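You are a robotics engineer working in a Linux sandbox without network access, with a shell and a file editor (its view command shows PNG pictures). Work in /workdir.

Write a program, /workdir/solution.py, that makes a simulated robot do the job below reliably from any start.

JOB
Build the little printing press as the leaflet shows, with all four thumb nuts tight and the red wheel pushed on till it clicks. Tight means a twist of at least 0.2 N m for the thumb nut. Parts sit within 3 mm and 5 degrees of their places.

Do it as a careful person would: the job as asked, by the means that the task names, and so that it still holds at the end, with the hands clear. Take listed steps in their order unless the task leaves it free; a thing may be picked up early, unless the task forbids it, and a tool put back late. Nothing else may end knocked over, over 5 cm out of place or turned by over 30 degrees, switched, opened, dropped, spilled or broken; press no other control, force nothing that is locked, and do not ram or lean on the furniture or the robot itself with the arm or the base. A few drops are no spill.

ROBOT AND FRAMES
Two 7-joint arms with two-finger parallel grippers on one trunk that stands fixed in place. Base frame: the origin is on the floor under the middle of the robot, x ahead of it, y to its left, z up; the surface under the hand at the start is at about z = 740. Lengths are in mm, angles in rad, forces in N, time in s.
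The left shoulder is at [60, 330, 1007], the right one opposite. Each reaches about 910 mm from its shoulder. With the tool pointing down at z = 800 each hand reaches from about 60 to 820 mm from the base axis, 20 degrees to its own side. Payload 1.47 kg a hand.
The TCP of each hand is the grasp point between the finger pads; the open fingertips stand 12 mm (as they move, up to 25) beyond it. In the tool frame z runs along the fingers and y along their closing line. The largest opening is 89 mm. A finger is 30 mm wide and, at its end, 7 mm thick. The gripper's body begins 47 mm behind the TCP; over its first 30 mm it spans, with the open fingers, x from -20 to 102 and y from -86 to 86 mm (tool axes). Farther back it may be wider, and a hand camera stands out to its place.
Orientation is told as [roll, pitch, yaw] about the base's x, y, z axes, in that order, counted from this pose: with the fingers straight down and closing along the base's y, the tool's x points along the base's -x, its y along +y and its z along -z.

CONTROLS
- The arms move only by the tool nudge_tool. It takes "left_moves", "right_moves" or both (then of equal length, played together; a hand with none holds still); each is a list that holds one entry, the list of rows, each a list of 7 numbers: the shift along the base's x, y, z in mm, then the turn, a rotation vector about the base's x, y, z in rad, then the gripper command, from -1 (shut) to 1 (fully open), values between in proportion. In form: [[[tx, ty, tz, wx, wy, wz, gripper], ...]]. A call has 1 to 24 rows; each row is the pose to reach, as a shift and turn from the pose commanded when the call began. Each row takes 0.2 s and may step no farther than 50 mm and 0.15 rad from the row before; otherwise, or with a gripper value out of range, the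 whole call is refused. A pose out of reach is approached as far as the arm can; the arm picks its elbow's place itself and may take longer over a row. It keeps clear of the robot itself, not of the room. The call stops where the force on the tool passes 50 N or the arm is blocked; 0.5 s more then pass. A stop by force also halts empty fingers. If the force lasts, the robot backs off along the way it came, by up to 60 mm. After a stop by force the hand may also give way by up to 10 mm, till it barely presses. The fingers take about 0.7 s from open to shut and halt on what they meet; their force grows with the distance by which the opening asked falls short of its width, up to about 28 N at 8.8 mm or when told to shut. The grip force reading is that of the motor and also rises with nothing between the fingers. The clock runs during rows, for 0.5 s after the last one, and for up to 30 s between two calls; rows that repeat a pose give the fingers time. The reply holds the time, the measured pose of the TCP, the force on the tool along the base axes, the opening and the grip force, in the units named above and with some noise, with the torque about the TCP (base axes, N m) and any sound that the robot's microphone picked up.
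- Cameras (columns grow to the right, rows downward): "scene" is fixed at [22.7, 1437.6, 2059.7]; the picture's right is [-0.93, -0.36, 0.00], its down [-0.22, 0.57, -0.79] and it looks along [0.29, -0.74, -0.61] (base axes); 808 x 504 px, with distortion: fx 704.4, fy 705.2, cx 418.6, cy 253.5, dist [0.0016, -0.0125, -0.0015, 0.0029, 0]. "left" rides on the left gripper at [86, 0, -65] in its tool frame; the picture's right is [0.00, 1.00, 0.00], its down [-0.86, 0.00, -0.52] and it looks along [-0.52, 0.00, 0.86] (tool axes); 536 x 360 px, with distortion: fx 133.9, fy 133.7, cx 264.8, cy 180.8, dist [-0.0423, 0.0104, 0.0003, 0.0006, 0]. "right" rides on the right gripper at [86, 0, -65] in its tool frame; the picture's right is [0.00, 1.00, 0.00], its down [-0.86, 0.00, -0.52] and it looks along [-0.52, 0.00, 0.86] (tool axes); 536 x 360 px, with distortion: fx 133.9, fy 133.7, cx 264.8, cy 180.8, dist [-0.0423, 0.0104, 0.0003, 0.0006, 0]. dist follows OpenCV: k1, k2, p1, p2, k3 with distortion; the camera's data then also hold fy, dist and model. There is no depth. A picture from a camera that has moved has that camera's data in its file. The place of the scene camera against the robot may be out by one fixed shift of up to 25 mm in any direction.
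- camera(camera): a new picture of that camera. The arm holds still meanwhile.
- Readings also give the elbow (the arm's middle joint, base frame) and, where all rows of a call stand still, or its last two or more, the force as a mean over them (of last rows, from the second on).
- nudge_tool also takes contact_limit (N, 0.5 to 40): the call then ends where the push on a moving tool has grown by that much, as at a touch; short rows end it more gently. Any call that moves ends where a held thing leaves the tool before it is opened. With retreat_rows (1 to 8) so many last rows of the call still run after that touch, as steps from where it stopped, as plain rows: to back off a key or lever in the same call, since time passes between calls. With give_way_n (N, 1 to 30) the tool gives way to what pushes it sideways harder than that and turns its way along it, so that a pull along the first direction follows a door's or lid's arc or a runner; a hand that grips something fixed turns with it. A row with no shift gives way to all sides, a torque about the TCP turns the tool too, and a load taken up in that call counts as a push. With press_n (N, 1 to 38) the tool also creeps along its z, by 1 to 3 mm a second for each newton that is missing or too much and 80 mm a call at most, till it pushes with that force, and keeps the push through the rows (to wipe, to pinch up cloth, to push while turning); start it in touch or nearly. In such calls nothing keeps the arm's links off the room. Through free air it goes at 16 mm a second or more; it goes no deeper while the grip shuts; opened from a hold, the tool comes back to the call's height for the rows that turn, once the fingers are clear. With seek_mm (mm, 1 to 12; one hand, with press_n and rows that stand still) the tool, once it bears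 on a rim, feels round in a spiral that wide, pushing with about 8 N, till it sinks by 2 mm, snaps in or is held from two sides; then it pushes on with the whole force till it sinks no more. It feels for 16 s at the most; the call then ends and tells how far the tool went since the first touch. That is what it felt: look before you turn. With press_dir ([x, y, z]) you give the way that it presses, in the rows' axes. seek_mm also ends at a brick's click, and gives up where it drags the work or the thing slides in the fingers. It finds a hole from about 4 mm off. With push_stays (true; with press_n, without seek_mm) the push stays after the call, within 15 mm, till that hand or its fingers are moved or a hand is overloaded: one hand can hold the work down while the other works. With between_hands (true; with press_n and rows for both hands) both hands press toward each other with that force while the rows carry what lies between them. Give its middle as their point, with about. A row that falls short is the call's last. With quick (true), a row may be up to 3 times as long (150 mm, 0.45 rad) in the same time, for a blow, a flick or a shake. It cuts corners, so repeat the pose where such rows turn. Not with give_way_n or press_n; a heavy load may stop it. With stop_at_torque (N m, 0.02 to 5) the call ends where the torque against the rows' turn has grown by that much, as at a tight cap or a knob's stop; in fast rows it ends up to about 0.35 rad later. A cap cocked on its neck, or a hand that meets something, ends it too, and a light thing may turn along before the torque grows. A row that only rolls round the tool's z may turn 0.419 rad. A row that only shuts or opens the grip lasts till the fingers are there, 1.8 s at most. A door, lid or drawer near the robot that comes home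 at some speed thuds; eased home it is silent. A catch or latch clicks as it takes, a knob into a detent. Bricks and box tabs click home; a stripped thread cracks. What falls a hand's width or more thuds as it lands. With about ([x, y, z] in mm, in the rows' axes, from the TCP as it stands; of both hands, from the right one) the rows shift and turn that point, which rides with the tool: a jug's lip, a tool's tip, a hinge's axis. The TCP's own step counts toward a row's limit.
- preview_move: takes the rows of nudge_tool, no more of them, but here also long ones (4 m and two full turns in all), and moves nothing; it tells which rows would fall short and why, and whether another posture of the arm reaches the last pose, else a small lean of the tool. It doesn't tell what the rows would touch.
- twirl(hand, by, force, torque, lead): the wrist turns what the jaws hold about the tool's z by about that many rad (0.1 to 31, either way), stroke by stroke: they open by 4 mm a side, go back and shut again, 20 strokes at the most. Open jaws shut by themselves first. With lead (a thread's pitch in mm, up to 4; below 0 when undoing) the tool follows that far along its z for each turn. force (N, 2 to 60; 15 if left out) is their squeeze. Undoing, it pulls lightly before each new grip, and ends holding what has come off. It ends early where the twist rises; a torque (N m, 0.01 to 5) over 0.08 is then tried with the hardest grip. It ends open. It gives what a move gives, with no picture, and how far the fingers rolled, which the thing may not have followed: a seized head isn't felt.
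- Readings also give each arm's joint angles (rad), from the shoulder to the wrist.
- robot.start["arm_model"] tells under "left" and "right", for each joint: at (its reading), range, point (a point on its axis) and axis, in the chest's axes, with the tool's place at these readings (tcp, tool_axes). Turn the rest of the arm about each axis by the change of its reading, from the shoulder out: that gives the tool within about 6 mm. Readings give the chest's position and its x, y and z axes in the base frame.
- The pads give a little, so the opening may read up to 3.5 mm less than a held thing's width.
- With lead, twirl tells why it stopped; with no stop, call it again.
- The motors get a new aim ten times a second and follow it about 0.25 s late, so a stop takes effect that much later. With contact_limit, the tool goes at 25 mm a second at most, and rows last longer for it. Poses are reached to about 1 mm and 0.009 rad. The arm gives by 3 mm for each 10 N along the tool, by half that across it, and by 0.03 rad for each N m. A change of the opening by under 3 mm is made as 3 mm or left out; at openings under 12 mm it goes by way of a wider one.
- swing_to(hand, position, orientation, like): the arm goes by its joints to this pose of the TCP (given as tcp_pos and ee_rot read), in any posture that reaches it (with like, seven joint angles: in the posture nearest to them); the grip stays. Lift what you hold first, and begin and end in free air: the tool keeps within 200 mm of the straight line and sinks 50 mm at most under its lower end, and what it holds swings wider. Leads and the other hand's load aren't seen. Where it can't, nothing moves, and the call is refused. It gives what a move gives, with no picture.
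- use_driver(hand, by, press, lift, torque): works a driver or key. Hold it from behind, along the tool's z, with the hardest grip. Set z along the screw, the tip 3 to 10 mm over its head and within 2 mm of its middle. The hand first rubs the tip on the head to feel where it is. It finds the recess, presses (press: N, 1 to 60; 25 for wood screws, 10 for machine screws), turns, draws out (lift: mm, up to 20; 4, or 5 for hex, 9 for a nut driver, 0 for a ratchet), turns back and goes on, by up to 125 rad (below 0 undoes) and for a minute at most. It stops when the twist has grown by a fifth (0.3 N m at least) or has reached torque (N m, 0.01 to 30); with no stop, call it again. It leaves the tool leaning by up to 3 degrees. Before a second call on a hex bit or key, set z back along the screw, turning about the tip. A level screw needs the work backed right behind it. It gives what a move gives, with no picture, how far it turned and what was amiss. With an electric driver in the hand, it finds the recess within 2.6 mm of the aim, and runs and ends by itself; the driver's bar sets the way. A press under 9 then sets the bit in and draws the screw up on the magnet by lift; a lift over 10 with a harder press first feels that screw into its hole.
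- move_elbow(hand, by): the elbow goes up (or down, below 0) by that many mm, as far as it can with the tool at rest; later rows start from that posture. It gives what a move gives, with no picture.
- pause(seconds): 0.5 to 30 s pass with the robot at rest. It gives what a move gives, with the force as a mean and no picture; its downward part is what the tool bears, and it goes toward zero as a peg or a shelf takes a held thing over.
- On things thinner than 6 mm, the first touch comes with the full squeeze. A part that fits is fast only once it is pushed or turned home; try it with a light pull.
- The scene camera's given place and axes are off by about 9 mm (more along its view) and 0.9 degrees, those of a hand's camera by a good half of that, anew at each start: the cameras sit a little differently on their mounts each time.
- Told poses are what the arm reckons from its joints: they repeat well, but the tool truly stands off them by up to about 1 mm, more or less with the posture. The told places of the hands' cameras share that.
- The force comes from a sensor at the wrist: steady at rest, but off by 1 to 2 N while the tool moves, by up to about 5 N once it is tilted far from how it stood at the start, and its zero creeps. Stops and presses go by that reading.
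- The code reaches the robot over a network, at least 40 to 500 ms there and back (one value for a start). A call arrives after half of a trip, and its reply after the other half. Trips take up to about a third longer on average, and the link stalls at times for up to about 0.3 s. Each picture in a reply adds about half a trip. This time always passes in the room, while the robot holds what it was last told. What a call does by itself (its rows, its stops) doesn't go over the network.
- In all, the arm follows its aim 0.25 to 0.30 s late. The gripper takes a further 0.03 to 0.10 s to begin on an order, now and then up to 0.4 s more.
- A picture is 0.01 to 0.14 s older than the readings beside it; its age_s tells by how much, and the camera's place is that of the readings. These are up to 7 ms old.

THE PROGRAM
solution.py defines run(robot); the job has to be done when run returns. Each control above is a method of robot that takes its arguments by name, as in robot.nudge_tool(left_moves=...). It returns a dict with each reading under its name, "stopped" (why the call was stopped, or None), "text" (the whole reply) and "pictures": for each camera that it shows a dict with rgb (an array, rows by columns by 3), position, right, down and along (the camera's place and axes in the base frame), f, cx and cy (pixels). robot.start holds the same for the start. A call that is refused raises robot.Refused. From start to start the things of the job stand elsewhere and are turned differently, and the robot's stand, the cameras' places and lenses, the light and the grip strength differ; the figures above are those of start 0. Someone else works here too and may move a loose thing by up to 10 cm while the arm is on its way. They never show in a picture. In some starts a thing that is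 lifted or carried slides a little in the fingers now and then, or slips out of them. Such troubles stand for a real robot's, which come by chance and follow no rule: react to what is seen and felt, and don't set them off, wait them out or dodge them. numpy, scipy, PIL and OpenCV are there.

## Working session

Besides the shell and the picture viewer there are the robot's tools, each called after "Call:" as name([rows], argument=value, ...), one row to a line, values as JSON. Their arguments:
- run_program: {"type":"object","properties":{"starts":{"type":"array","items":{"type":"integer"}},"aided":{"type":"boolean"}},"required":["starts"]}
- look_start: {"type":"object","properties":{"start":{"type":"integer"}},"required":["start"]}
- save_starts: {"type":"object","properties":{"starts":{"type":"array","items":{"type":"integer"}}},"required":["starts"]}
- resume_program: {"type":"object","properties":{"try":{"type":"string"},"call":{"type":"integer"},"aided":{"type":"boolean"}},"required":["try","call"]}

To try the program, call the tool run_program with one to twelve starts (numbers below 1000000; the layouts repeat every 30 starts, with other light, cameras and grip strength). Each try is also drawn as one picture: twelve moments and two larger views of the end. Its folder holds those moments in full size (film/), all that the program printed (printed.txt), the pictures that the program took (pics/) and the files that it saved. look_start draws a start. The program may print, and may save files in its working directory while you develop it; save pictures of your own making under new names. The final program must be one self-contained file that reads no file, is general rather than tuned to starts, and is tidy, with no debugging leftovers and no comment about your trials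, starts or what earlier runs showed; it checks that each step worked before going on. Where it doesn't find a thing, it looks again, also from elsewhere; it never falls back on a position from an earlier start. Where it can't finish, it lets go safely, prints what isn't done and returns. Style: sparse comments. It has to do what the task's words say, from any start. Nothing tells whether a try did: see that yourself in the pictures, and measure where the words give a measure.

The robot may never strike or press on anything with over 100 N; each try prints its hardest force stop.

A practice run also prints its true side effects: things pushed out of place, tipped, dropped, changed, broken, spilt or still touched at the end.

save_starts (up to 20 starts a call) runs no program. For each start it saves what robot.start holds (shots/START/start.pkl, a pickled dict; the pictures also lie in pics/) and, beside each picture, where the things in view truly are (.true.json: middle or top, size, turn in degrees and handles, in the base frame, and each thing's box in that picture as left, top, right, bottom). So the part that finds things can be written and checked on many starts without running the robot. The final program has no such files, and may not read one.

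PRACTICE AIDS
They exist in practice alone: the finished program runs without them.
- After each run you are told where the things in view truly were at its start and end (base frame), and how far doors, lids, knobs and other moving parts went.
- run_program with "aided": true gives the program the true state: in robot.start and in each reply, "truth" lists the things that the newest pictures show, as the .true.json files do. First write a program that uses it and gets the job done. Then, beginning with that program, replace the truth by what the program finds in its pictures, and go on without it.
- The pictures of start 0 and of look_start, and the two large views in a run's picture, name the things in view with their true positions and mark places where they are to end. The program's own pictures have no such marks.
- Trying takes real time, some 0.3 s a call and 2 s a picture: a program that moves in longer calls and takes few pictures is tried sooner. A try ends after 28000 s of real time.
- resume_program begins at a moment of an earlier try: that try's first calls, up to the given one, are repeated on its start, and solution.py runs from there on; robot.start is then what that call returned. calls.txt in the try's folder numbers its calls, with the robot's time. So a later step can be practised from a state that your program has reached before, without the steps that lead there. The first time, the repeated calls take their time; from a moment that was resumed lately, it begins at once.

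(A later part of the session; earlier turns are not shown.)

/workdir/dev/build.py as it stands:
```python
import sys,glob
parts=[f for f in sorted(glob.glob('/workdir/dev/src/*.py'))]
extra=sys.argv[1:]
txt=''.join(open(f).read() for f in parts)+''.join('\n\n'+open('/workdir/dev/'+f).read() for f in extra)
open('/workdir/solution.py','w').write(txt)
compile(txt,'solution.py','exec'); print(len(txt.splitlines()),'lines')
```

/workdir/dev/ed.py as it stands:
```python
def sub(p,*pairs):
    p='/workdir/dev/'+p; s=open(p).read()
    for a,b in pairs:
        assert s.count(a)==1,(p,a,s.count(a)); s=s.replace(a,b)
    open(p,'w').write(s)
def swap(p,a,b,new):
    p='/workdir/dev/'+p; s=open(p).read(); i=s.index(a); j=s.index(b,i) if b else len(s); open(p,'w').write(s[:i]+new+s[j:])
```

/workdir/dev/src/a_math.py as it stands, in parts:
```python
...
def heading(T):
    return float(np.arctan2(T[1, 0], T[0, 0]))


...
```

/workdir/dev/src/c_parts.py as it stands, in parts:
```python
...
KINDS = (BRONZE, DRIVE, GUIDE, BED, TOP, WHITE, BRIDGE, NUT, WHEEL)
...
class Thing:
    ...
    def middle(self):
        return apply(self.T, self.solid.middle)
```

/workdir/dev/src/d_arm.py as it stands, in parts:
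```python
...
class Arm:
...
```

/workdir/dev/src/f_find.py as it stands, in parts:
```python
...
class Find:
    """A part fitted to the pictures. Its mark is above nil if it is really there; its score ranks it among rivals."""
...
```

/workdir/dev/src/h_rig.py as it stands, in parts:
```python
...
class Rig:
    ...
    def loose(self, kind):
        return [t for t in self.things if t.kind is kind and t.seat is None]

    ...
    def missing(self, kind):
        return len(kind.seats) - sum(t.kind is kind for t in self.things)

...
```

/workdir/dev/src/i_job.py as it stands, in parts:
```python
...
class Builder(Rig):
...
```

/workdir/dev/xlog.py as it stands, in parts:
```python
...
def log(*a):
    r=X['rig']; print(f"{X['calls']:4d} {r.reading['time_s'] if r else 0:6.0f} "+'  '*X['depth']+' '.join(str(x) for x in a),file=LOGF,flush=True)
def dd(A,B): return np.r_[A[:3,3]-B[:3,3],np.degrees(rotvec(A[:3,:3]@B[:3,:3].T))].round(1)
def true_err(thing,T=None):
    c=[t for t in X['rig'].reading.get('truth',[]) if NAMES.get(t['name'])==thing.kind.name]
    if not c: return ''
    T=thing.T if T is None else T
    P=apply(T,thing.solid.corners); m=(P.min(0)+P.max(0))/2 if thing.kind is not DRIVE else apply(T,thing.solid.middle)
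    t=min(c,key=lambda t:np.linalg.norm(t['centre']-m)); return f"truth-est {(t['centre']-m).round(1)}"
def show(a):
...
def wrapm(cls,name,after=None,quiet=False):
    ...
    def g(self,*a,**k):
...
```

```bash
cd /workdir/dev; sed -n 261,520p src/i_job.py; cat xlog.py; cat summ.py; cat t_chain.py; cat truthworld.py
```

```text
            self.take(plan)
            self.set_down(plan.arm, plan.goal)
        return plan is not None

    def rake_strokes(self, thing, end):
        """Poses of a roller that stands on end beside this part, and strokes that push it towards one end of the frame."""
        S, spot = GUIDE.solid, thing.middle * (1, 1, 0)
        obstacles, near = self.obstacles(thing, *self.loose(GUIDE)), (spot - self.F[:3, 3])[0]
        for x in (165, 135, near):
            d = unit(apply(self.F, (x, 170 * end, 0)) * (1, 1, 0) - spot)
            tip = spot - d * (((spot - apply(thing.T, thing.solid.corners)) @ d).max() + 12) + EZ * (TABLE + 6)
            if clearance([(thing.solid, shifted(thing.T, 30 * d + 3 * EZ))], obstacles, 2) > 1:
                for trail, aside in itertools.product((0.3, 0.6, -0.15), (0, 0.2, -0.2)):
                    up = unit(EZ - trail * d + aside * EX)
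                    T = pose(tip + 70.5 * up, rot(unit(np.cross(EX, up)) * np.arccos(up[0])))
                    if clearance([(S, T), (S, shifted(T, 40 * d)), (S, shifted(T, 30 * EZ))], obstacles, 3) > 2.5:
                        yield T, 40 * d

    def plan_rake(self, thing, sources, ends):
        for end in ends:
            for T, stroke in self.rake_strokes(thing, end):
                obstacles = self.obstacles(*self.loose(GUIDE))
                plan = best_plan([(s, Stop(s.arm, s.thing, T, obstacles, 40)) for s in sources], 60)
                if plan:
                    tool = shifted(plan.goal, stroke) @ plan.hold
                    if clearance([(gripper(18)[0], tool)], obstacles, 4) > 3 and plan.arm.upright(tool) is not None:
                        return plan, stroke, (end,)
        return None, None, ends

    def rake(self, thing):
        """Pushes a part out from behind the frame, with a guide roller for a stick, till the fingers can get at it."""
        nearer = np.copysign(1, thing.middle[1] - self.F[1, 3])
        plan, stroke, ends = self.plan_rake(thing, self.sources(self.loose(GUIDE)), (nearer, -nearer))
        if plan is None:
            return False
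        arm, stick, source = plan.arm, plan.thing, plan.source
        source.cost[np.arange(len(source.cost)) != plan.grasp] = np.inf
        self.take(plan)
        for _ in range(10):
            self.travel(arm, shifted(plan.goal, 40 * EZ) @ inv(stick.hold))
            self.sight_load(arm, self.look(arm))
            tool = plan.goal @ inv(stick.hold)
            if apart(tool, plan.goal @ plan.hold)[1] > 0.15:
                raise Trouble("the roller has swung in the fingers")
            arm.line(shifted(tool, 38 * EZ))
            if arm.creep(tool) < 3:
                arm.creep(shifted(tool, stroke), 6)
                thing.T = shifted(thing.T, 0.6 * (arm.T - tool)[:3, 3] * (1, 1, 0))
            clear = shifted(arm.T, -0.3 * (arm.T - tool)[:3, 3] * (1, 1, 0))
            arm.line(clear, shifted(clear, 40 * EZ), pace=0.3, hold=2)
            stick.T = arm.T @ stick.hold
            self.sight_loose(thing, self.look(arm), 30, 84)
            stick.T = stick.origin
            if any(best_plan([(s, s)]) for s in self.sources([thing])):
                break
            plan, stroke, ends = self.plan_rake(thing, [source], ends)
            if plan is None:
                break
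        self.put_back(arm)
        return True

    def behind(self, thing):
        x, y, _ = apply(inv(self.F), thing.middle)
        return thing.seat is None and not thing.kind.rest and 72 < x < 200 and abs(y) < 125

    def clear_behind(self):
        """Fetches small parts from behind the frame, while there is still room for the hand."""
        for _ in range(12):
            parts = sorted(filter(self.behind, self.things), key=lambda t: -abs(t.middle[1] - self.F[1, 3]))
            if not (self.shift(parts) or any(map(self.rake, parts))):
                return

    def make_room(self, thing):
        """Moves a part that lies close to this one out of the way."""
        gaps = {t: t.solid.distances(apply(inv(t.T), thing.middle[None]))[0] for t in self.things if t.seat is None}
        return any(self.shift([t]) for t in sorted(gaps, key=gaps.get) if t is not thing and gaps[t] < 90)

    def mount(self, kind, seat):
        """Brings a part of this kind to this seat."""
        for _ in range(5):
            if not self.loose(kind):
                self.search([kind])
            parts = self.loose(kind)
            if not parts:
                raise Stuck(f"no {kind.name} was found")
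            plan, targets = self.plan_mount(self.sources(parts), seat)
            if plan:
                self.take(plan)
                self.set_in(plan, seat)
                return plan.thing
            if not (self.shift(parts, targets) or any(map(self.make_room, parts)) or any(map(self.rake, filter(self.behind, parts)))):
                break
        for thing in self.loose(kind):
            self.forget(thing)
        raise Trouble(f"no {kind.name} can be taken")

    def overlook(self, point):
        """A picture of a point of the press from above."""
        x, y, _ = point
        for arm in sorted(self.arms, key=lambda a: abs(y - a.shoulder[1]) - 200 * (a is self.busy)):
            for view in self.tour(arm, [(x - 50, y, 935, 0, 0, 0.6 * arm.side), (x, y, 935, 0, -0.2, 1.57 * arm.side)]):
                return view
        raise Trouble("the press can't be looked at")

    def gauge(self, thing, view, shifts, sigma):
        """How far a part is off its seat, how well its outline is met there, and how well its colour."""
        seen = self.sight_frame(view) @ inv(self.F)
        others = [(S, seen @ T) for S, T in self.solids(thing)]
        fits = [settle(thing.solid, shifted(seen @ thing.T, d), [view], sigma, (4, 3, 2, 1.5), others) for d in shifts]
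        T, support, _ = max(fits, key=lambda fit: fit[1] + 0.08 * (fit is fits[0]))
        return (T - seen @ thing.T)[:3, 3], support, likeness(thing.solid, T, [view], others)[0]

    def confirm(self, thing):
        """Checks that a part is in its seat, or on the way in if it still has to be pushed."""
        kind, view = thing.kind, self.look(self.busy)
        slack = 0 if kind.knob is None else kind.drop
        for last in (False, True):
            if last or likeness(thing.solid, thing.T, [view], self.solids(thing))[1] > 150:
                shifts = [kind.way * h for h in range(0, slack + 13, 6)]
                off, support, colour = self.gauge(thing, view, shifts, [1, 1, 1, 0.02, 0.02, 0.02] + 2 * np.r_[abs(kind.way), 0, 0, 0])
                present = support + 0.1 * colour > 0.2
                if present and off @ kind.way < slack + 5:
                    return
            view = None if last else self.overlook(thing.middle)
        thing.T, thing.seat = shifted(thing.T, off), None
        if not present:
            self.forget(thing)
        raise Trouble(f"the {kind.name} is not in its seat")

    # ------------------------------------------------------------ nuts and bed

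    def plan_stroke(self, nut):
        """The arm and the tool poses for the longest turn of this nut, as upright as may be."""
        obstacles, options = self.obstacles(nut), []
        home = self.seat_pose(NUT, nut.seat)[:3, 3]
        for lean in (0, 0.14, -0.14, 0.28, -0.28, 0.42, -0.42):
            R = rot(EY * lean) @ DOWN
            hold = pose(EZ * (3.5 + 12 * abs(lean)) - R[:, 2] * fingertip(24.8), R)
            tools = np.array([flat(*home, -a) @ hold for a in np.arange(45) * STEP])
            free = np.array([clearance([(gripper(32)[0], T)], obstacles, 3) > 1 for T in tools])
            for arm in self.arms:
                inward = np.sum(tools[:, :2, 0] * unit(arm.shoulder[:2] - tools[:, :2, 3]), 1)
                good = np.tile(free & (arm.stretch(tools) < REACH - 4) & (inward < 0.8), 2)
                for k in np.nonzero(good[:45])[0]:
                    run = np.arange(k, k + np.argmin(np.r_[good[k:k + 19], False])) % 45
                    options.append((8 * abs(lean) - len(run) + inward[run].max() + 2 * (arm is not self.busy), arm, tools[run]))
            if lean <= 0 and options and min(option[0] for option in options) < 8 * abs(lean) - 17.5:
                break
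        for _, arm, tools in sorted(options, key=lambda option: option[0])[:30]:
            q = arm.upright(tools[0], obstacles)
            if len(tools) > 5 and q is not None and arm.follow(q, tools, obstacles) is not None:
                return arm, [shifted(T, (nut.T[:3, 3] - home) * (1, 1, 0)) for T in tools]
        raise Stuck("a thumb nut is out of reach")

    def tighten(self, nut):
        """Runs the nut down its stud, stroke by stroke, and on till it takes a firm twist."""
        arm, stroke = self.plan_stroke(nut)
        axis, turned_by = nut.T[:3, 3], 0.0

        def sunk(T, angle):
            return shifted(T, EZ * max(NUT.short - 0.3 - PITCH * angle / (2 * np.pi), 0))

        def twisted():
            return arm.get("ft_torque")[2] + np.cross(arm.T[:3, 3] - axis, arm.force)[2] / 1000

        self.travel(arm, shifted(stroke[0], 28 * EZ), 33)
        if arm.creep(sunk(stroke[0], 0), 6) > 2.5:
            arm.back(30)
            raise Trouble("the fingers don't get down to the thumb nut")
        idle = twisted()
        arm.jaws(0)
        while turned_by < 12 * 2 * np.pi and abs(arm.gap - 24.8) < 2:
            if not arm.send([sunk(T, turned_by + STEP * k) for k, T in enumerate(stroke)][1:], stop_at_torque=0.12):
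                twists = []
                while len(twists) < 12 and apart(arm.T, stroke[-1])[1] > 0.05:
                    arm.send([nudged(arm.T, vec(0, 0, 0, 0, 0, -0.05), apply(inv(arm.T), axis))] * 3)
                    twists.append(twisted() - idle)
                    if twists[-1] > 0.3 or len(twists) == 12 and np.median(twists[-5:]) > 0.22:
                        arm.jaws(33)
                        arm.line(shifted(arm.T, 30 * EZ), hold=2)
                        nut.T = shifted(nut.T, -EZ * NUT.short)
                        return
            steps = min(int(apart(arm.T, stroke[0])[1] / STEP), len(stroke) - 1)
            turned_by += apart(arm.T, stroke[0])[1]
            back = [sunk(T, turned_by) for T in stroke[steps::-1] + stroke[:1] * 2]
            arm.send([arm.T] + back, [33] * len(back) + [0])
        arm.jaws(33)
        arm.line(shifted(arm.T, 30 * EZ))
        if turned_by > 12 * 2 * np.pi:
            nut.seat = None
        raise Trouble("the thumb nut does not get tight")

    def centre_bed(self):
        """Rolls the bed to the middle of the press, if it has run off."""
        bed = self.seated(BED, 0)
        for _ in range(4):
            shifts = [EY * d for d in (0, 7, -7, 14, -14, 21, -21, 28, -28)]
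            off, support, _ = self.gauge(bed, self.overlook(bed.middle + 30 * EX), shifts, [0.5, 6, 0.5, 0.003, 0.003, 0.003])
            bed.T = shifted(bed.T, EY * off[1])
            back = EY * (self.F - bed.T)[1, 3]
            if abs(back[1]) < 1.2:
                return
            plan = best_plan([(source, source) for source in self.sources([bed])])
            if plan:
                self.take(plan, 0)
                plan.arm.line(shifted(plan.arm.T, back), pace=0.03, hold=2, contact_limit=20)
                self.let_go(plan.arm)
                bed.T = shifted(bed.T, back)
        raise Trouble("the bed does not stay in the middle")

    # ------------------------------------------------------------ the whole job

    def persist(self, step, *arguments):
        """Tries a step till it works."""
        for attempt in range(14):
            try:
                self.recover()
                return step(*arguments)
            except Trouble as trouble:
                reason = str(trouble)
        raise Stuck(reason)

    def seated(self, kind, seat):
        return next((t for t in self.things if t.kind is kind and t.seat == seat), None)

    def fit(self, kind, seat):
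        thing = self.seated(kind, seat) or self.mount(kind, seat)
        self.confirm(thing)
        if kind is NUT:
            self.tighten(thing)
        elif kind.knob is not None:
            self.push_home(thing)

    def build(self):
        self.persist(self.survey)
        self.persist(self.search, KINDS)
        self.persist(self.clear_behind)
        while self.open:
            self.persist(self.fit, *self.open[0])
            self.open.pop(0)
        self.persist(self.centre_bed)


def run(robot):
    builder = Builder(robot)
    try:
        builder.build()
    except Stuck as reason:
        print(f"Not finished: {reason}.")
        print("Not done:", ", ".join(f"{kind.name} {seat + 1}" for kind, seat in builder.open) or "centring the bed")
    try:
        builder.persist(builder.park)
    except Stuck:
        print("The hands could not be cleared away.")
import pickle, time, traceback
np.set_printoptions(suppress=True,linewidth=200,precision=2)
NAMES={'bronze bearing':'bronze bearing','drive roller':'drive roller','orange guide roller':'guide roller','brown press bed':'bed','dark top roller':'top roller','white bearing':'white bearing','black bridge':'bridge','thumb nut':'thumb nut','red hand wheel':'wheel'}
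LOGF=open('log.txt','a'); X=dict(calls=0,rig=None,depth=0,tag='')
def log(*a):
    r=X['rig']; print(f"{X['calls']:4d} {r.reading['time_s'] if r else 0:6.0f} "+'  '*X['depth']+' '.join(str(x) for x in a),file=LOGF,flush=True)
def dd(A,B): return np.r_[A[:3,3]-B[:3,3],np.degrees(rotvec(A[:3,:3]@B[:3,:3].T))].round(1)
def true_err(thing,T=None):
    c=[t for t in X['rig'].reading.get('truth',[]) if NAMES.get(t['name'])==thing.kind.name]
    if not c: return ''
    T=thing.T if T is None else T
    P=apply(T,thing.solid.corners); m=(P.min(0)+P.max(0))/2 if thing.kind is not DRIVE else apply(T,thing.solid.middle)
    t=min(c,key=lambda t:np.linalg.norm(t['centre']-m)); return f"truth-est {(t['centre']-m).round(1)}"
def show(a):
    if isinstance(a,Thing): return f"{a.kind.name}@{a.middle.round()}"
    if isinstance(a,Kind): return a.name
    if isinstance(a,Arm): return a.hand
    if isinstance(a,Plan):
        lean=lambda T:np.degrees(stance(T)[3:]).round()
        return f"<{a.arm.hand} {show(a.thing)} w{a.width} gap{a.gap:.0f} d{a.drop:.0f} {lean(a.thing.T@a.turn@a.hold)}->{lean(a.goal@a.hold)}>"
    if isinstance(a,(int,float,str)): return str(round(a,2) if isinstance(a,float) else a)
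    return ''
def wrapm(cls,name,after=None,quiet=False):
    f=getattr(cls,name)
    def g(self,*a,**k):
        if not quiet: log(name,*filter(None,map(show,a))); X['depth']+=1
        old=X['tag']; X['tag']=name if not quiet else old
        try:
            r=f(self,*a,**k)
            if after: after(self,r,*a)
            return r
        except (Trouble,Stuck) as e:
            if not getattr(e,'told',0): log('!!',type(e).__name__,e); e.told=1
            raise
        finally:
            X['tag']=old
            if not quiet: X['depth']-=1
    setattr(cls,name,g)
_call=Rig.call
def call(self,name,**k):
    X['rig']=self; X['calls']+=1
    r=_call(self,name,**k)
    st=r.get('stopped')
    if st and not('contact_limit' in k or 'stop_at_torque' in k) or 'out of reach' in r['text'] or r.get('heard'):
        log('..',name,'stop=',st,'heard=',r.get('heard'),'REACH' if 'out of reach' in r['text'] else '',[(a.hand,a.T[:3,3].round(),a.force.round()) for a in self.arms if a is self.busy])
    if name=='swing_to': log('swing',k['hand'])
    return r
Rig.call=call
_look=Rig.look
def look(self,arm):
    v=_look(self,arm); d=dict(self.reading); d.update(mount=arm.mount,F=self.F,things=[(t.kind.name,t.T,t.seat) for t in self.things],load=(arm.load.kind.name,arm.load.hold,arm.load.width) if arm.load else None)
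    d['index']=self.loose(arm.load.kind).index(arm.load) if arm.load and arm.load.seat is None else 0
    d['pictures']={arm.hand:d['pictures'][arm.hand]}
    pickle.dump(d,open(f"shot_{X['calls']:04d}_{arm.hand}_{X['tag']}.pkl",'wb')); return v
Rig.look=look
def save_state(self):
    pickle.dump(dict(F=self.F,mounts=[a.mount for a in self.arms],asked=[a.asked for a in self.arms],busy=self.busy and self.busy.hand,things=[(t.kind.name,t.T,t.seat) for t in self.things],rests=[([k.name for k in KINDS if k.rest is S][0],T) for S,T in self.rests],open=[(k.name,s) for k,s in self.open],model=self.robot.start['arm_model'] if 'arm_model' in self.robot.start else None),open(f"state_{X['calls']:04d}.pkl",'wb'))
_persist=Builder.persist
def persist(self,step,*a):
    if self.F is not None and not any(arm.load for arm in self.arms): save_state(self)
    return _persist(self,step,*a)
Builder.persist=persist
wrapm(Rig,'survey',lambda s,r:log('F',s.F[:3,3],round(np.degrees(heading(s.F)),2),len(s.things),'things',[k.name for k in KINDS if len(s.loose(k))<len(k.seats)]))
wrapm(Rig,'search'); wrapm(Rig,'forget')
wrapm(Builder,'mount'); wrapm(Builder,'shift'); wrapm(Builder,'set_down'); wrapm(Builder,'set_in'); wrapm(Builder,'centre_bed',lambda s,r:log('bed',dd(s.seated(BED,0).T,s.seat_pose(BED,0)),true_err(s.seated(BED,0))))
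wrapm(Builder,'take',lambda s,r,p,*a:log('held gap',p.arm.gap,true_err(p.thing)))
wrapm(Builder,'push_home',lambda s,r,t:log('pushed'))
wrapm(Builder,'tighten',lambda s,r,t:log('tight'))
wrapm(Builder,'plan_stroke',lambda s,r,t:log('stroke',r[0].hand,len(r[1]),np.degrees(stance(r[1][0])[3:]).round()),True)
wrapm(Builder,'plan_push',lambda s,r,t,p:log('push',r[0].hand,np.degrees(stance(r[1])[3:]).round()),True)
wrapm(Builder,'gauge',lambda s,r,t,*a:log('gauge',r[0].round(1),round(r[1],2),np.round(r[2],1),true_err(t)),True)
wrapm(Builder,'recover',None,True)
_sl=Builder.sight_load
def sight_load(self,arm,view):
    h=arm.load.hold; r=_sl(self,arm,view); log('load',round(r,2),dd(arm.load.hold,h),true_err(arm.load)); return r
Builder.sight_load=sight_load
wrapm(Builder,'sight_frame',lambda s,r,v:log('frame',dd(r,s.F)[:3]),True)
_ex=examine
def examine(kind,T,views,others,doubt=1.0):
    r=_ex(kind,T,views,others,doubt)
    if X['tag']=='take' and doubt<1: log('examine',round(r[1],2),dd(r[0],T))
    return r
_creep=Arm.creep
def creep(self,goal,limit=4):
    f=self.force; r=_creep(self,goal,limit); log('creep',dd(self.T,goal)[:3],(self.force-f).round(1),'STOP' if self.rig.reading['stopped'] else ''); return r
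Arm.creep=creep
_run=run
def run(robot):
    t0=time.process_time()
    try: _run(robot)
    except Exception: log(traceback.format_exc()); raise
    log('end; cpu',round(time.process_time()-t0))
import sys,glob,re
import numpy as np
def nums(t): return [float(x) for x in re.findall(r'-?\d+\.?\d*',t)]
for pat in sys.argv[1:]:
  for run in sorted(glob.glob(f'/workdir/runs/{pat}*')):
    L=open(run+'/log.txt').read().splitlines(); print('==',run.split('/')[-1],L[-1][:60]); ctx=''; stops=0; t0=0; tt=[]
    for l in L:
        if not re.match(r'\s*\d+\s+\d+ ',l): print('   ',l[:150]); continue
        n,t,rest=l.split(None,2); w=rest.split()[0]; say=None
        if w in('mount','push_home','tighten','centre_bed','end;'):
            if stops>3: print(f'  {n} {ctx}: {stops} stops')
            stops=0; ctx=rest.split('@')[0]
        if w=='tighten': t0=int(n)
        if w=='tight': tt.append(int(n)-t0)
        if w=='creep' and 'STOP' in rest: stops+=1
        if w in('!!','..','search','forget','shift','rake','bed','F','sweep') and not(w=='..' and 'snap' in rest): say=rest
        if w=='..' and 'snap' in rest: say='snap'
        if w=='examine' and (nums(rest)[0]<0.12 or max(map(abs,nums(rest)[1:4]))>3): say=rest
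        if w=='load':
            v=nums(rest)
            if v[0]<0.35 or max(map(abs,v[1:4]))>2.2 or max(map(abs,v[4:7]))>2.5 or len(v)>7 and max(map(abs,v[7:10]))>1.8: say=rest
        if w=='gauge':
            v=nums(rest)
            if v[5]>60 and (max(map(abs,v[:3]))>3 and 'white' not in ctx or v[3]<0.3 or v[4]<0.7) or len(v)>6 and max(map(abs,v[6:9]))>2.4 and 'white' not in ctx: say=rest
        if say: print(f'  {n} {ctx}: {say[:150]}')
    print('  tighten calls',tt)
from truthworld import *
def builder(s):
    rig,arms,F,things=world(s); bot=FakeRig(); bot.start=rig.reading; B=Builder(bot); B.F=F; B.things=things
    for t in things:
        if t.kind.rest: B.rests.append((t.kind.rest,flat(*t.T[:2,3],TABLE,heading(t.T)))); B.slots.append((t.kind,t.T))
    return B
def seat_until(B,kind):
    for k in KINDS[:KINDS.index(kind)]:
        for j,t in enumerate(B.loose(k)): t.seat=j; t.T=B.seat_pose(k,j)
if __name__=='__main__':
  rng=np.random.default_rng(int(sys.argv[1]))
  for s in range(int(sys.argv[1]),30,int(sys.argv[2])):
    out=[]
    for kind in [KIND[n] for n in sys.argv[3].split(',')]:
      for k,R in enumerate(kind.lies):
        if k==0 and not kind.rest: continue
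        B=builder(s); seat_until(B,kind); c=[t for t in B.loose(kind) if not B.behind(t)]
        if not c: continue
        t=c[rng.integers(len(c))]; m=t.middle*(1,1,0)
        for _ in range(200):
            T=flat(*(m+np.r_[rng.normal(size=2)*(60 if kind.rest else 30),0]),rng.uniform(0,6.28))@kind.lying(R)
            if clearance([(t.solid,shifted(T,4*EZ))],B.obstacles(t),3)>2: break
        t.T=T; seat=rng.integers(len(kind.seats)); t0=time.time(); steps=''; where=(t.middle-B.F[:3,3]).round()[:2]
        for _ in range(5):
            plan,targets=B.plan_mount(B.sources([t]),seat)
            if plan: steps+='M'; break
            plan=B.plan_shift(B.sources([t]),targets)
            if not plan: steps+=f'FAIL{where}'; break
            t.T=plan.goal; steps+='s'
        out.append(f'{kind.name[:3]}{k}:{steps}/{time.time()-t0:.0f}')
    print(s,*out,flush=True)
from dv import *
FC=pickle.load(open('/workdir/dev/frames_coarse.pkl','rb'))
HIDDEN={0:('thumb nut',[747,-139,747.5],8),1:('thumb nut',[773,-213,747.5],0),18:('thumb nut',[769,67,747.5],0),28:('bronze bearing',[752,-268,750],125),4:('white bearing',[808,-47,753],-114),5:('thumb nut',[802,-207,747.5],0),7:('bronze bearing',[792,-178,750],50),9:('white bearing',[791,-86,753],97)}
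def truth_things(s):
    seen={}
    for c in ('scene','left','right'):
        d=json.load(open(f'/workdir/shots/{s}/pics/000_{c}.true.json'))
        for t in (d if isinstance(d,list) else d['things']): seen[(t['name'],tuple(t['centre']))]=t
    if s in HIDDEN: n,c,y=HIDDEN[s]; seen[0]=dict(name=n,centre=c,yaw=y)
    return list(seen.values())
def world(s):
    rig=FakeRig(); rig.reading=pickle.load(open(f'/workdir/shots/{s}/start.pkl','rb'))
    arms=[Arm(rig,h) for h in HANDS]
    F=flat(round(FC[s][0]/50)*50,round(FC[s][1]/50)*50,740)
    things=[]
    for t in truth_things(s):
        if t['name'] not in NAMES: continue
        k,T=true_pose(t)
        if k in('drive roller','wheel') and T[0,0]<0: T=T@pose(R=rot(EZ*np.pi)); T[:3,3]=np.array(t['centre'])-T[:3,:3]@SOL[k].middle
        things.append(Thing(KIND[k],T))
    return rig,arms,F,things
```

```bash
cd /workdir/dev; cat > /tmp/e.py <<'EOF'
import sys; sys.path.insert(0,'/workdir/dev')
from ed import *
swap('xlog.py',"_ex=examine","_creep=Arm.creep","""_sg=Builder.sight_loose
def sight_loose(self,thing,view,*a):
    T=thing.T; _sg(self,thing,view,*a); log('examine',round(X['find'],2),dd(thing.T,T),true_err(thing))
Builder.sight_loose=sight_loose
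_fi=Find.__init__
def fi(self,*a,**k):
    _fi(self,*a,**k); X['find']=self.mark
Find.__init__=fi
""")
sub('xlog.py',("wrapm(Rig,'search'); wrapm(Rig,'forget')","""wrapm(Rig,'search',lambda s,r,*a:log('searched',r)); wrapm(Rig,'forget')
def lie(t): return round(float(np.degrees(np.arccos(np.clip(t.T[2,2],-1,1)))))
wrapm(Rig,'search_near',lambda s,r,p:log('near',p.round(),[f"{show(t)} lie{lie(t)} {true_err(t)}" for t in s.things if t.seat is None and np.linalg.norm(t.middle[:2]-p)<120],'missing',[k.name for k in KINDS if s.missing(k)]))
wrapm(Builder,'rake'); wrapm(Builder,'put_back'); wrapm(Builder,'confirm',None,True); wrapm(Builder,'make_room')"""),
("rests=[([k.name for k in KINDS if k.rest is S][0],T) for S,T in self.rests]","rests=[([k.name for k in KINDS if k.rest is S][0],T) for S,T in self.rests],slots=[(k.name,T) for k,T in self.slots]"),
("log('F',s.F[:3,3],round(np.degrees(heading(s.F)),2),len(s.things),'things',[k.name for k in KINDS if len(s.loose(k))<len(k.seats)])","log('F',s.F[:3,3],round(np.degrees(heading(s.F)),2),len(s.things),'things',[k.name for k in KINDS if len(s.loose(k))<len(k.seats)])"),
("""    if isinstance(a,Arm): return a.hand""","""    if isinstance(a,Arm): return a.hand
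    if isinstance(a,np.ndarray) and a.shape==(2,): return str(a.round())"""),
("            if not quiet: X['depth']-=1","            if not quiet: X['depth']-=1"))
sub('xlog.py',("    def g(self,*a,**k):\n        if not quiet: log(","    def g(self,*a,**k):\n        if name=='search' and not any(map(self.missing,a[0])): return True\n        if not quiet: log("))
sub('summ.py',("'search','forget','shift','rake','bed','F','sweep')","'search','forget','shift','rake','bed','F','near','put_back','make_room')"),
("""            if v[5]>60 and (max(map(abs,v[:3]))>3 and 'white' not in ctx or v[3]<0.3 or v[4]<0.7) or len(v)>6 and max(map(abs,v[6:9]))>2.4 and 'white' not in ctx: say=rest""",
"""            if max(map(abs,v[:3]))>3 and 'white' not in ctx or v[3]+0.1*v[4]<0.3 or len(v)>5 and max(map(abs,v[5:8]))>2.4 and 'white' not in ctx: say=rest"""))
EOF
python /tmp/e.py; python build.py xlog.py; cat dv.py; ls /workdir/runs
```

```text
1833 lines
import sys,glob,pickle,time,json
for f in sorted(glob.glob('/workdir/dev/src/*.py')): exec(compile(open(f).read(),f,'exec'))
from shots import sheet,gam
np.set_printoptions(suppress=True,linewidth=200,precision=2)
class FakeRig: pass
def dataset(run):
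    rig=FakeRig(); arms={}; views=[]; truth={}
    for f in sorted(glob.glob(f'/workdir/runs/{run}/shot_*.pkl')):
        d=pickle.load(open(f,'rb')); rig.reading=d; h=list(d['pictures'])[0]
        if h not in arms: arms[h]=Arm(rig,h)
        v=View(d['pictures'][h],arms[h]); v.name=f.split('shot_')[1][:-4]; views.append(v)
        for t in d.get('truth',[]): truth[(t['name'],tuple(t['centre']))]=t
    return arms,views,list(truth.values())
def overlay(v,items,size=500,pad=8,others=()):
    E=[v.edges(S,inv(v.T)@T,others) for S,T in items]; uv=np.vstack([e[1] for e in E]); o=np.concatenate([e[4] for e in E])
    if not len(uv): return np.zeros((10,10,3),np.uint8)
    x0,y0=np.maximum(uv.min(0)-pad,0).astype(int); x1,y1=(uv.max(0)+pad).astype(int)
    sub=(v.rgb[y0:y1,x0:x1]*255).astype(np.uint8); z=size/max(sub.shape[:2])
    im=gam(cv2.resize(sub,None,fx=z,fy=z,interpolation=cv2.INTER_CUBIC))
    for p,a in zip(uv,o): cv2.circle(im,tuple(np.round(((p-[x0,y0]+.5)*z-.5)*16).astype(int).tolist()),14,(255,0,0) if a else (0,255,255),-1,cv2.LINE_AA,4)
    return im[::-1,::-1].copy()
NAMES={'bronze bearing':'bronze bearing','drive roller':'drive roller','orange guide roller':'guide roller','brown press bed':'bed','dark top roller':'top roller','white bearing':'white bearing','black bridge':'bridge','thumb nut':'thumb nut','red hand wheel':'wheel'}
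KIND={k.name:k for k in KINDS}; SOL={k.name:k.solid for k in KINDS}; LEAFLET=BACKDROP
def true_pose(t):
    k=NAMES[t['name']]; S=SOL[k]; R=rot(EZ*np.radians(t['yaw']+90))
    return k,pose(np.array(t['centre'])-R@S.middle,R)
def crop(v,c,size,n=520,g=0.7,items=(),others=()):
    eye=v.T[:3,3]; d=unit(np.array(c,float)-eye); ex=-v.T[:3,0]; ex=unit(ex-d*(ex@d)); ey=np.cross(d,ex)
    a=np.linspace(-size/2,size/2,n); P=np.array(c)+a[None,:,None]*ex+a[:,None,None]*ey
    uv=v.project(apply(inv(v.T),P)).astype(np.float32)
    im=gam((np.clip(cv2.remap(v.rgb,uv[...,0],uv[...,1],cv2.INTER_CUBIC),0,1)*255).astype(np.uint8),g)
    for S,T in items:
        e=v.edges(S,inv(v.T)@T,others); r=apply(T,e[0])-eye; r=r/(r@d)[:,None]*np.linalg.norm(np.array(c)-eye)
        for p,o in zip(np.c_[r@ex,r@ey]/size*(n-1)+(n-1)/2,e[4]): cv2.circle(im,tuple(np.round(p*16).astype(int).tolist()),14,(255,0,0) if o else (0,255,255),-1,cv2.LINE_AA,4)
    return im
def shot(f):
    f=glob.glob(f if f.startswith('/') else f'/workdir/runs/{f}*')[0]
    d=pickle.load(open(f,'rb')); rig=FakeRig(); rig.reading=d; h=list(d['pictures'])[0]; a=Arm(rig,h); a.mount=d['mount']
    v=View(d['pictures'][h],a); v.d=d; v.name=f.split('shot_')[1][:-4]; return v
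def scene(f):
    """A Builder as it stood at a saved shot, and the view."""
    f=glob.glob(f'/workdir/runs/{f}*')[0]; d=pickle.load(open(f,'rb'))
    bot=FakeRig(); bot.start=d; bot.Refused=KeyError; B=Builder(bot); B.F=d['F']; h=list(d['pictures'])[0]
    for n,T,seat in d['things']: t=Thing(KIND[n],T); t.seat=seat; B.things.append(t)
    a=B.arms[HANDS.index(h)]; a.mount=d['mount']
    if d.get('load'):
        n,hold,w=d['load']; c=B.loose(KIND[n]); a.load=t=c[d.get('index',0)]; t.hold,t.width=hold,w
    v=View(d['pictures'][h],a); v.d=d; return B,a,v
003_start3
004_start0
005_start0
006_start0
007_start18
008_start20
009_start0
009_start1
010_start0
011_start12
011_start17
011_start18
011_start2
011_start22
011_start28
011_start4
011_start5
011_start7
011_start9
012_start0
013_start0
014_start0
015_start0
016_start0
017_start0
018_start0
019_start12
019_start2
019_start22
019_start9
020_start33
020_start46
020_start53
020_start57
```

Call:
run_program(starts=[32,42,30], aided=true)

```text
start 32: the program ran to its end; ended at 2135 s after 1071 calls; force stops 13, the hardest at 53 N; side effects: none; picture: runs/021_start32/film.png
truly, at the start (base frame, mm): bronze bearing middle [514.0, -191.0, 750.0], turned -131.0 degrees; white bearing middle [798.0, -296.0, 753.0], turned 67.0 degrees; black bridge middle [428.0, -290.0, 753.0], turned 1.0 degrees; bronze bearing middle [375.0, -375.0, 750.0], turned 70.0 degrees; white bearing middle [515.0, -470.0, 753.0], turned 98.0 degrees; black bridge middle [504.0, -560.0, 753.0], turned -43.0 degrees; drive roller middle [673.0, 19.0, 766.0], turned -95.0 degrees; dark top roller middle [693.0, 92.0, 768.0], turned -95.0 degrees; orange guide roller middle [698.0, 159.0, 757.0], turned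 -95.0 degrees; orange guide roller middle [702.0, 209.0, 757.0], turned -95.0 degrees; brown press bed middle [730.0, -489.0, 767.0], turned -85.0 degrees; thumb nut middle [482.0, -115.0, 747.0], turned 118.0 degrees; thumb nut middle [387.0, -14.0, 747.0], turned 138.0 degrees; thumb nut middle [449.0, 110.0, 747.0], turned -174.0 degrees; thumb nut middle [434.0, 203.0, 747.0], turned 80.0 degrees; red hand wheel middle [804.0, -29.0, 798.0], turned -93.0 degrees
truly, at the end (base frame, mm): black bridge middle [709.0, -201.0, 881.0], turned 90.0 degrees; bronze bearing middle [590.0, -200.0, 801.0], turned 90.0 degrees; white bearing middle [590.0, -200.0, 853.0], turned 90.0 degrees; black bridge middle [590.0, -200.0, 881.0], turned 90.0 degrees; drive roller middle [637.0, -200.0, 804.0], turned -90.0 degrees; dark top roller middle [650.0, -200.0, 848.0], turned -90.0 degrees; orange guide roller middle [650.0, -280.0, 813.0], turned 90.0 degrees; orange guide roller middle [650.0, -120.0, 813.0], turned -90.0 degrees; brown press bed middle [650.0, -199.0, 833.0], turned -90.0 degrees; thumb nut middle [590.0, -158.0, 883.0], turned -126.0 degrees; thumb nut middle [710.0, -158.0, 883.0], turned -115.0 degrees; thumb nut middle [590.0, -242.0, 883.0], turned -6.0 degrees; thumb nut middle [710.0, -242.0, 883.0], turned -92.0 degrees; red hand wheel middle [561.0, -200.0, 804.0], turned -90.0 degrees; bed rest middle [700.0, -522.0, 748.0], turned -84.0 degrees
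Not finished: the wheel does not go home.
Not done: wheel 1

start 42: the program ran to its end; ended at 1890 s after 1194 calls; force stops 0; side effects: none; picture: runs/021_start42/film.png
truly, at the start (base frame, mm): bronze bearing middle [590.0, 2.0, 750.0], turned -97.0 degrees; white bearing middle [678.0, -273.0, 753.0], turned -133.0 degrees; black bridge middle [539.0, -347.0, 753.0], turned 179.0 degrees; bronze bearing middle [622.0, -251.0, 750.0], turned -90.0 degrees; white bearing middle [508.0, -283.0, 753.0], turned 104.0 degrees; black bridge middle [656.0, -442.0, 753.0], turned -78.0 degrees; drive roller middle [735.0, 116.0, 766.0], turned -57.0 degrees; dark top roller middle [705.0, 186.0, 768.0], turned -57.0 degrees; orange guide roller middle [669.0, 242.0, 757.0], turned -57.0 degrees; orange guide roller middle [641.0, 284.0, 757.0], turned -57.0 degrees; brown press bed middle [809.0, -399.0, 767.0], turned -90.0 degrees; thumb nut middle [577.0, -119.0, 747.0], turned -11.0 degrees; thumb nut middle [524.0, -141.0, 747.0], turned 65.0 degrees; thumb nut middle [519.0, 12.0, 747.0], turned 133.0 degrees; thumb nut middle [459.0, 97.0, 747.0], turned 99.0 degrees; red hand wheel middle [875.0, 125.0, 798.0], turned -111.0 degrees
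truly, at the end (base frame, mm): bronze bearing middle [640.0, -100.0, 801.0], turned -90.0 degrees; white bearing middle [635.0, -261.0, 753.0], turned 173.0 degrees; black bridge middle [539.0, -347.0, 753.0], turned 179.0 degrees; white bearing middle [571.0, -235.0, 749.0], turned 109.0 degrees; black bridge middle [656.0, -442.0, 753.0], turned -78.0 degrees; drive roller middle [686.0, -100.0, 804.0], turned -90.0 degrees; dark top roller middle [704.0, -100.0, 848.0], turned -90.0 degrees; orange guide roller middle [700.0, -180.0, 813.0], turned -90.0 degrees; orange guide roller middle [700.0, -20.0, 813.0], turned -90.0 degrees; brown press bed middle [700.0, -101.0, 833.0], turned -90.0 degrees; thumb nut middle [577.0, -119.0, 747.0], turned -11.0 degrees; thumb nut middle [524.0, -141.0, 747.0], turned 65.0 degrees; thumb nut middle [519.0, 12.0, 747.0], turned 133.0 degrees; thumb nut middle [459.0, 97.0, 747.0], turned 99.0 degrees; red hand wheel middle [875.0, 125.0, 798.0], turned -111.0 degrees
Not finished: the white bearing does not go in.
Not done: white bearing 1, white bearing 2, bridge 1, bridge 2, thumb nut 1, thumb nut 2, thumb nut 3, thumb nut 4, wheel 1

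start 30: the program ran to its end; ended at 294 s after 89 calls; force stops 0; side effects: none; picture: runs/021_start30/film.png
truly, at the start (base frame, mm): bronze bearing middle [452.0, -98.0, 750.0], turned 0.0 degrees; white bearing middle [373.0, -361.0, 753.0], turned -21.0 degrees; black bridge middle [473.0, -328.0, 753.0], turned -170.0 degrees; bronze bearing middle [805.0, -234.0, 750.0], turned -43.0 degrees; white bearing middle [567.0, -285.0, 753.0], turned 48.0 degrees; black bridge middle [497.0, -472.0, 753.0], turned -180.0 degrees; drive roller middle [652.0, 123.0, 766.0], turned -74.0 degrees; dark top roller middle [645.0, 199.0, 768.0], turned -74.0 degrees; orange guide roller middle [626.0, 263.0, 757.0], turned -74.0 degrees; orange guide roller middle [613.0, 311.0, 757.0], turned -74.0 degrees; brown press bed middle [711.0, -419.0, 767.0], turned -85.0 degrees; thumb nut middle [485.0, -220.0, 747.0], turned 1.0 degrees; thumb nut middle [533.0, -144.0, 747.0], turned 125.0 degrees; thumb nut middle [781.0, 279.0, 747.0], turned -135.0 degrees; red hand wheel middle [816.0, -12.0, 798.0], turned -76.0 degrees; roller rest middle [641.0, 213.0, 748.0], turned -74.0 degrees
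truly, at the end (base frame, mm): bronze bearing middle [452.0, -98.0, 750.0], turned 0.0 degrees; white bearing middle [373.0, -361.0, 753.0], turned -21.0 degrees; black bridge middle [473.0, -328.0, 753.0], turned -170.0 degrees; bronze bearing middle [805.0, -234.0, 750.0], turned -43.0 degrees; white bearing middle [567.0, -285.0, 753.0], turned 48.0 degrees; black bridge middle [497.0, -472.0, 753.0], turned -180.0 degrees; drive roller middle [652.0, 123.0, 766.0], turned -74.0 degrees; dark top roller middle [645.0, 199.0, 768.0], turned -74.0 degrees; orange guide roller middle [627.0, 263.0, 757.0], turned -74.0 degrees; orange guide roller middle [615.0, 311.0, 757.0], turned -75.0 degrees; brown press bed middle [711.0, -419.0, 767.0], turned -85.0 degrees; thumb nut middle [485.0, -220.0, 747.0], turned 1.0 degrees; thumb nut middle [533.0, -144.0, 747.0], turned 125.0 degrees; thumb nut middle [781.0, 279.0, 747.0], turned -135.0 degrees; red hand wheel middle [816.0, -12.0, 798.0], turned -76.0 degrees
Not finished: there is no free way.
Not done: bronze bearing 1, bronze bearing 2, drive roller 1, guide roller 1, guide roller 2, bed 1, top roller 1, white bearing 1, white bearing 2, bridge 1, bridge 2, thumb nut 1, thumb nut 2, thumb nut 3, thumb nut 4, wheel 1
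```

```bash
cd /workdir/dev; python summ.py 021_start32 | cut -c1-190 | head -70; echo; grep -n "push_home wheel" -A22 ../runs/021_start32/log.txt | head -60 | cut -c1-200
```

```text
== 021_start32 1071   2135 end; cpu 81
  29 : F [ 650.23 -199.28  739.97] 0.09 16 things []
  29 : shift
  37 : .. nudge_tool stop= stopped in row 3 (right hand): the held thing left the tool; the commanded pose is now the measured one heard= None  [('right', ar
  37 : !! Trouble the white bearing slipped
  37 : forget white bearing@[ 789. -295.  849.]
  45 : near [ 789. -295.] ['white bearing@[ 788. -312.  753.] lie0 truth-est [-0.7 -0.6  0.1]'] missing []
  45 : shift
  60 : shift
  82 mount bronze bearing 0: gauge [-0.6 -0.2 -3.8] 0.56 2.8 truth-est [-0.2 -0.8  0. ]
  115 mount drive roller 0: load 0.52 [-0.3  0.7  1.7 -0.   2.7  0. ] truth-est [-0.4 -0.3  0.3]
  193 mount top roller 0: gauge [-0.  -1.8 -0.1] 0.55 2.8 truth-est [-1.2 -2.6  0. ]
  250 mount bridge 0: !! Trouble the bridge slipped
  250 mount bridge 0: forget bridge@[ 428. -291.  780.]
  257 mount bridge 0: near [ 428. -291.] ['bridge@[ 429. -289.  753.] lie0 truth-est [-0.7 -0.4  0.5]'] missing []
  484 mount thumb nut 3: .. nudge_tool stop= stopped in row 6 (right hand): the held thing left the tool; the commanded pose is now the measured one heard= thud  [('right', ar
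  484 mount thumb nut 3: !! Trouble the thumb nut slipped
  484 mount thumb nut 3: forget thumb nut@[449. 110. 931.]
  492 mount thumb nut 3: forget thumb nut@[559. 217. 752.]
  492 mount thumb nut 3: near [449. 110.] [] missing ['thumb nut']
  498 mount thumb nut 3: near [559. 217.] ['thumb nut@[559. 217. 752.] lie90 truth-est [ 1.5 -1.6 -0.4]'] missing []
  508 mount thumb nut 3: load 0.33 [  1.6   0.1   7.5  -0.1 -14.3   0.1] truth-est [-1.5 -0.3  6.3]
  599 push_home wheel: snap
  600 push_home wheel: !! Trouble the wheel does not go home
  601 push_home wheel: gauge [ 3.1 -0.1 -0.4] 0.52 2.7 truth-est [ 3.5 -0.5  0. ]
  630 push_home wheel: .. nudge_tool stop= stopped in row 2 (right hand): the force on the tool passed its limit at 51 N (the readings are from after the stop); the commande
  636 push_home wheel: !! Trouble the wheel does not go home
  637 push_home wheel: gauge [ 3.3  0.1 -0.3] 0.53 2.8 truth-est [ 3.5 -0.5  0. ]
  666 push_home wheel: .. nudge_tool stop= stopped in row 3 (right hand): the force on the tool passed its limit at 51 N (the readings are from after the stop); the commande
  672 push_home wheel: !! Trouble the wheel does not go home
  673 push_home wheel: gauge [ 3.2  0.5 -0.2] 0.53 2.8 truth-est [ 3.5 -0.5  0. ]
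  702 push_home wheel: .. nudge_tool stop= stopped in row 3 (right hand): the force on the tool passed its limit at 51 N (the readings are from after the stop); the commande
  708 push_home wheel: !! Trouble the wheel does not go home
  709 push_home wheel: gauge [ 3.3  0.1 -0.3] 0.55 2.8 truth-est [ 3.5 -0.5  0. ]
  738 push_home wheel: .. nudge_tool stop= stopped in row 3 (right hand): the force on the tool passed its limit at 51 N (the readings are from after the stop); the commande
  744 push_home wheel: !! Trouble the wheel does not go home
  745 push_home wheel: gauge [ 3.2  0.2 -0.5] 0.54 2.8 truth-est [ 3.5 -0.5  0. ]
  775 push_home wheel: .. nudge_tool stop= stopped in row 3 (right hand): the force on the tool passed its limit at 53 N (the readings are from after the stop); the commande
  780 push_home wheel: !! Trouble the wheel does not go home
  781 push_home wheel: gauge [ 3.3  0.2 -0.3] 0.51 2.8 truth-est [ 3.5 -0.5  0. ]
  810 push_home wheel: .. nudge_tool stop= stopped in row 2 (right hand): the force on the tool passed its limit at 51 N (the readings are from after the stop); the commande
  816 push_home wheel: !! Trouble the wheel does not go home
  817 push_home wheel: gauge [ 3.2  0.3 -0.3] 0.54 2.8 truth-est [ 3.5 -0.5  0. ]
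  847 push_home wheel: .. nudge_tool stop= stopped in row 3 (right hand): the force on the tool passed its limit at 52 N (the readings are from after the stop); the commande
  852 push_home wheel: !! Trouble the wheel does not go home
  853 push_home wheel: gauge [ 3.3  0.3 -0.2] 0.53 2.8 truth-est [ 3.5 -0.5  0. ]
  883 push_home wheel: .. nudge_tool stop= stopped in row 2 (right hand): the force on the tool passed its limit at 53 N (the readings are from after the stop); the commande
  888 push_home wheel: !! Trouble the wheel does not go home
  889 push_home wheel: gauge [ 3.3  0.2 -0.2] 0.55 2.8 truth-est [ 3.5 -0.5  0. ]
  918 push_home wheel: .. nudge_tool stop= stopped in row 3 (right hand): the force on the tool passed its limit at 51 N (the readings are from after the stop); the commande
  924 push_home wheel: !! Trouble the wheel does not go home
  925 push_home wheel: gauge [ 3.2 -0.1 -0.3] 0.51 2.7 truth-est [ 3.5 -0.5  0. ]
  954 push_home wheel: .. nudge_tool stop= stopped in row 3 (right hand): the force on the tool passed its limit at 51 N (the readings are from after the stop); the commande
  960 push_home wheel: !! Trouble the wheel does not go home
  961 push_home wheel: gauge [ 3.2  0.4 -0.3] 0.51 2.8 truth-est [ 3.5 -0.5  0. ]
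  992 push_home wheel: .. nudge_tool stop= stopped in row 3 (right hand): the force on the tool passed its limit at 53 N (the readings are from after the stop); the commande
  996 push_home wheel: !! Trouble the wheel does not go home
  997 push_home wheel: gauge [ 3.2 -0.2 -0.2] 0.52 2.8 truth-est [ 3.5 -0.5  0. ]
  1026 push_home wheel: .. nudge_tool stop= stopped in row 3 (right hand): the force on the tool passed its limit at 51 N (the readings are from after the stop); the commande
  1032 push_home wheel: !! Trouble the wheel does not go home
  1033 push_home wheel: gauge [ 3.3  0.3 -0.2] 0.55 2.8 truth-est [ 3.5 -0.5  0. ]
  1062 push_home wheel: .. nudge_tool stop= stopped in row 3 (right hand): the force on the tool passed its limit at 51 N (the readings are from after the stop); the commande
  1068 push_home wheel: !! Trouble the wheel does not go home
  tighten calls [56, 38, 42, 47]

258: 579   1499 push_home wheel@[ 557. -199.  804.]
259- 579   1499   push right [   0.  -60. -180.]
260- 582   1509   swing right
261- 584   1514   creep [-0.8 -0.2  0.2] [-1.6  0.1  0.2] 
262- 599   1532   .. nudge_tool stop= None heard= snap  [('right', array([ 524., -199.,  803.]), array([-26.,  -3.,  11.]))]
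263- 600   1533   !! Trouble the wheel does not go home
264- 601   1533 frame [ 0.4 -0.3  0. ]
265- 601   1533 gauge [ 3.1 -0.1 -0.4] 0.52 2.7 truth-est [ 3.5 -0.5  0. ]
266: 601   1533 push_home wheel@[ 557. -199.  804.]
267- 601   1533   push right [   0.  -60. -180.]
268- 603   1536   swing right
269- 605   1542   creep [ 0.1 -0.3  0.5] [-1.2  0.7 -0.5] 
270- 630   1571   .. nudge_tool stop= stopped in row 2 (right hand): the force on the tool passed its limit at 51 N (the readings are from after the stop); the commanded pose is now the measured one h
271- 636   1579   !! Trouble the wheel does not go home
272- 637   1579 frame [ 0.5 -0.6 -0.1]
273- 637   1579 gauge [ 3.3  0.1 -0.3] 0.53 2.8 truth-est [ 3.5 -0.5  0. ]
274: 637   1579 push_home wheel@[ 557. -199.  804.]
275- 637   1579   push right [   0.  -60. -180.]
276- 639   1582   swing right
277- 641   1587   creep [-0.1 -0.   0.1] [-0.9  0.4 -0.6] 
278- 666   1617   .. nudge_tool stop= stopped in row 3 (right hand): the force on the tool passed its limit at 51 N (the readings are from after the stop); the commanded pose is now the measured one h
279- 672   1624   !! Trouble the wheel does not go home
280- 673   1624 frame [ 0.2 -0.5 -0.1]
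281- 673   1624 gauge [ 3.2  0.5 -0.2] 0.53 2.8 truth-est [ 3.5 -0.5  0. ]
282: 673   1624 push_home wheel@[ 557. -199.  804.]
283- 673   1624   push right [   0.  -60. -180.]
284- 675   1628   swing right
285- 677   1633   creep [-0.1 -0.4  0.4] [-2.   0.8  0. ] 
286- 702   1663   .. nudge_tool stop= stopped in row 3 (right hand): the force on the tool passed its limit at 51 N (the readings are from after the stop); the commanded pose is now the measured one h
287- 708   1670   !! Trouble the wheel does not go home
288- 709   1670 frame [ 0.5 -0.5  0. ]
289- 709   1670 gauge [ 3.3  0.1 -0.3] 0.55 2.8 truth-est [ 3.5 -0.5  0. ]
290: 709   1670 push_home wheel@[ 557. -199.  804.]
291- 709   1670   push right [   0.  -60. -180.]
292- 711   1673   swing right
293- 713   1679   creep [ 0.1 -0.1 -0.2] [-1.7  0.6 -0.1] 
294- 738   1708   .. nudge_tool stop= stopped in row 3 (right hand): the force on the tool passed its limit at 51 N (the readings are from after the stop); the commanded pose is now the measured one h
295- 744   1716   !! Trouble the wheel does not go home
296- 745   1716 frame [ 0.5 -0.6  0.1]
297- 745   1716 gauge [ 3.2  0.2 -0.5] 0.54 2.8 truth-est [ 3.5 -0.5  0. ]
298: 745   1716 push_home wheel@[ 557. -199.  804.]
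299- 745   1716   push right [   0.  -60. -180.]
300- 747   1719   swing right
301- 749   1724   creep [-0.  -0.3  0.4] [-1.6  0.3 -0.3] 
302- 775   1756   .. nudge_tool stop= stopped in row 3 (right hand): the force on the tool passed its limit at 53 N (the readings are from after the stop); the commanded pose is now the measured one h
303- 780   1762   !! Trouble the wheel does not go home
304- 781   1762 frame [ 0.7 -0.4 -0. ]
305- 781   1762 gauge [ 3.3  0.2 -0.3] 0.51 2.8 truth-est [ 3.5 -0.5  0. ]
306: 781   1762 push_home wheel@[ 557. -199.  804.]
307- 781   1762   push right [   0.  -60. -180.]
308- 783   1765   swing right
309- 785   1770   creep [-0.1  0.1 -0.7] [-0.8  0.6 -0.1] 
310- 810   1800   .. nudge_tool stop= stopped in row 2 (right hand): the force on the tool passed its limit at 51 N (the readings are from after the stop); the commanded pose is now the measured one h
311- 816   1807   !! Trouble the wheel does not go home
312- 817   1807 frame [ 0.5 -0.6 -0.1]
313- 817   1807 gauge [ 3.2  0.3 -0.3] 0.54 2.8 truth-est [ 3.5 -0.5  0. ]
314: 817   1807 push_home wheel@[ 557. -199.  804.]
315- 817   1807   push right [   0.  -60. -180.]
316- 819   1810   swing right
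317- 821   1816   creep [-0.2 -0.6 -0.3] [-1.8 -0.9  0.3] 
```

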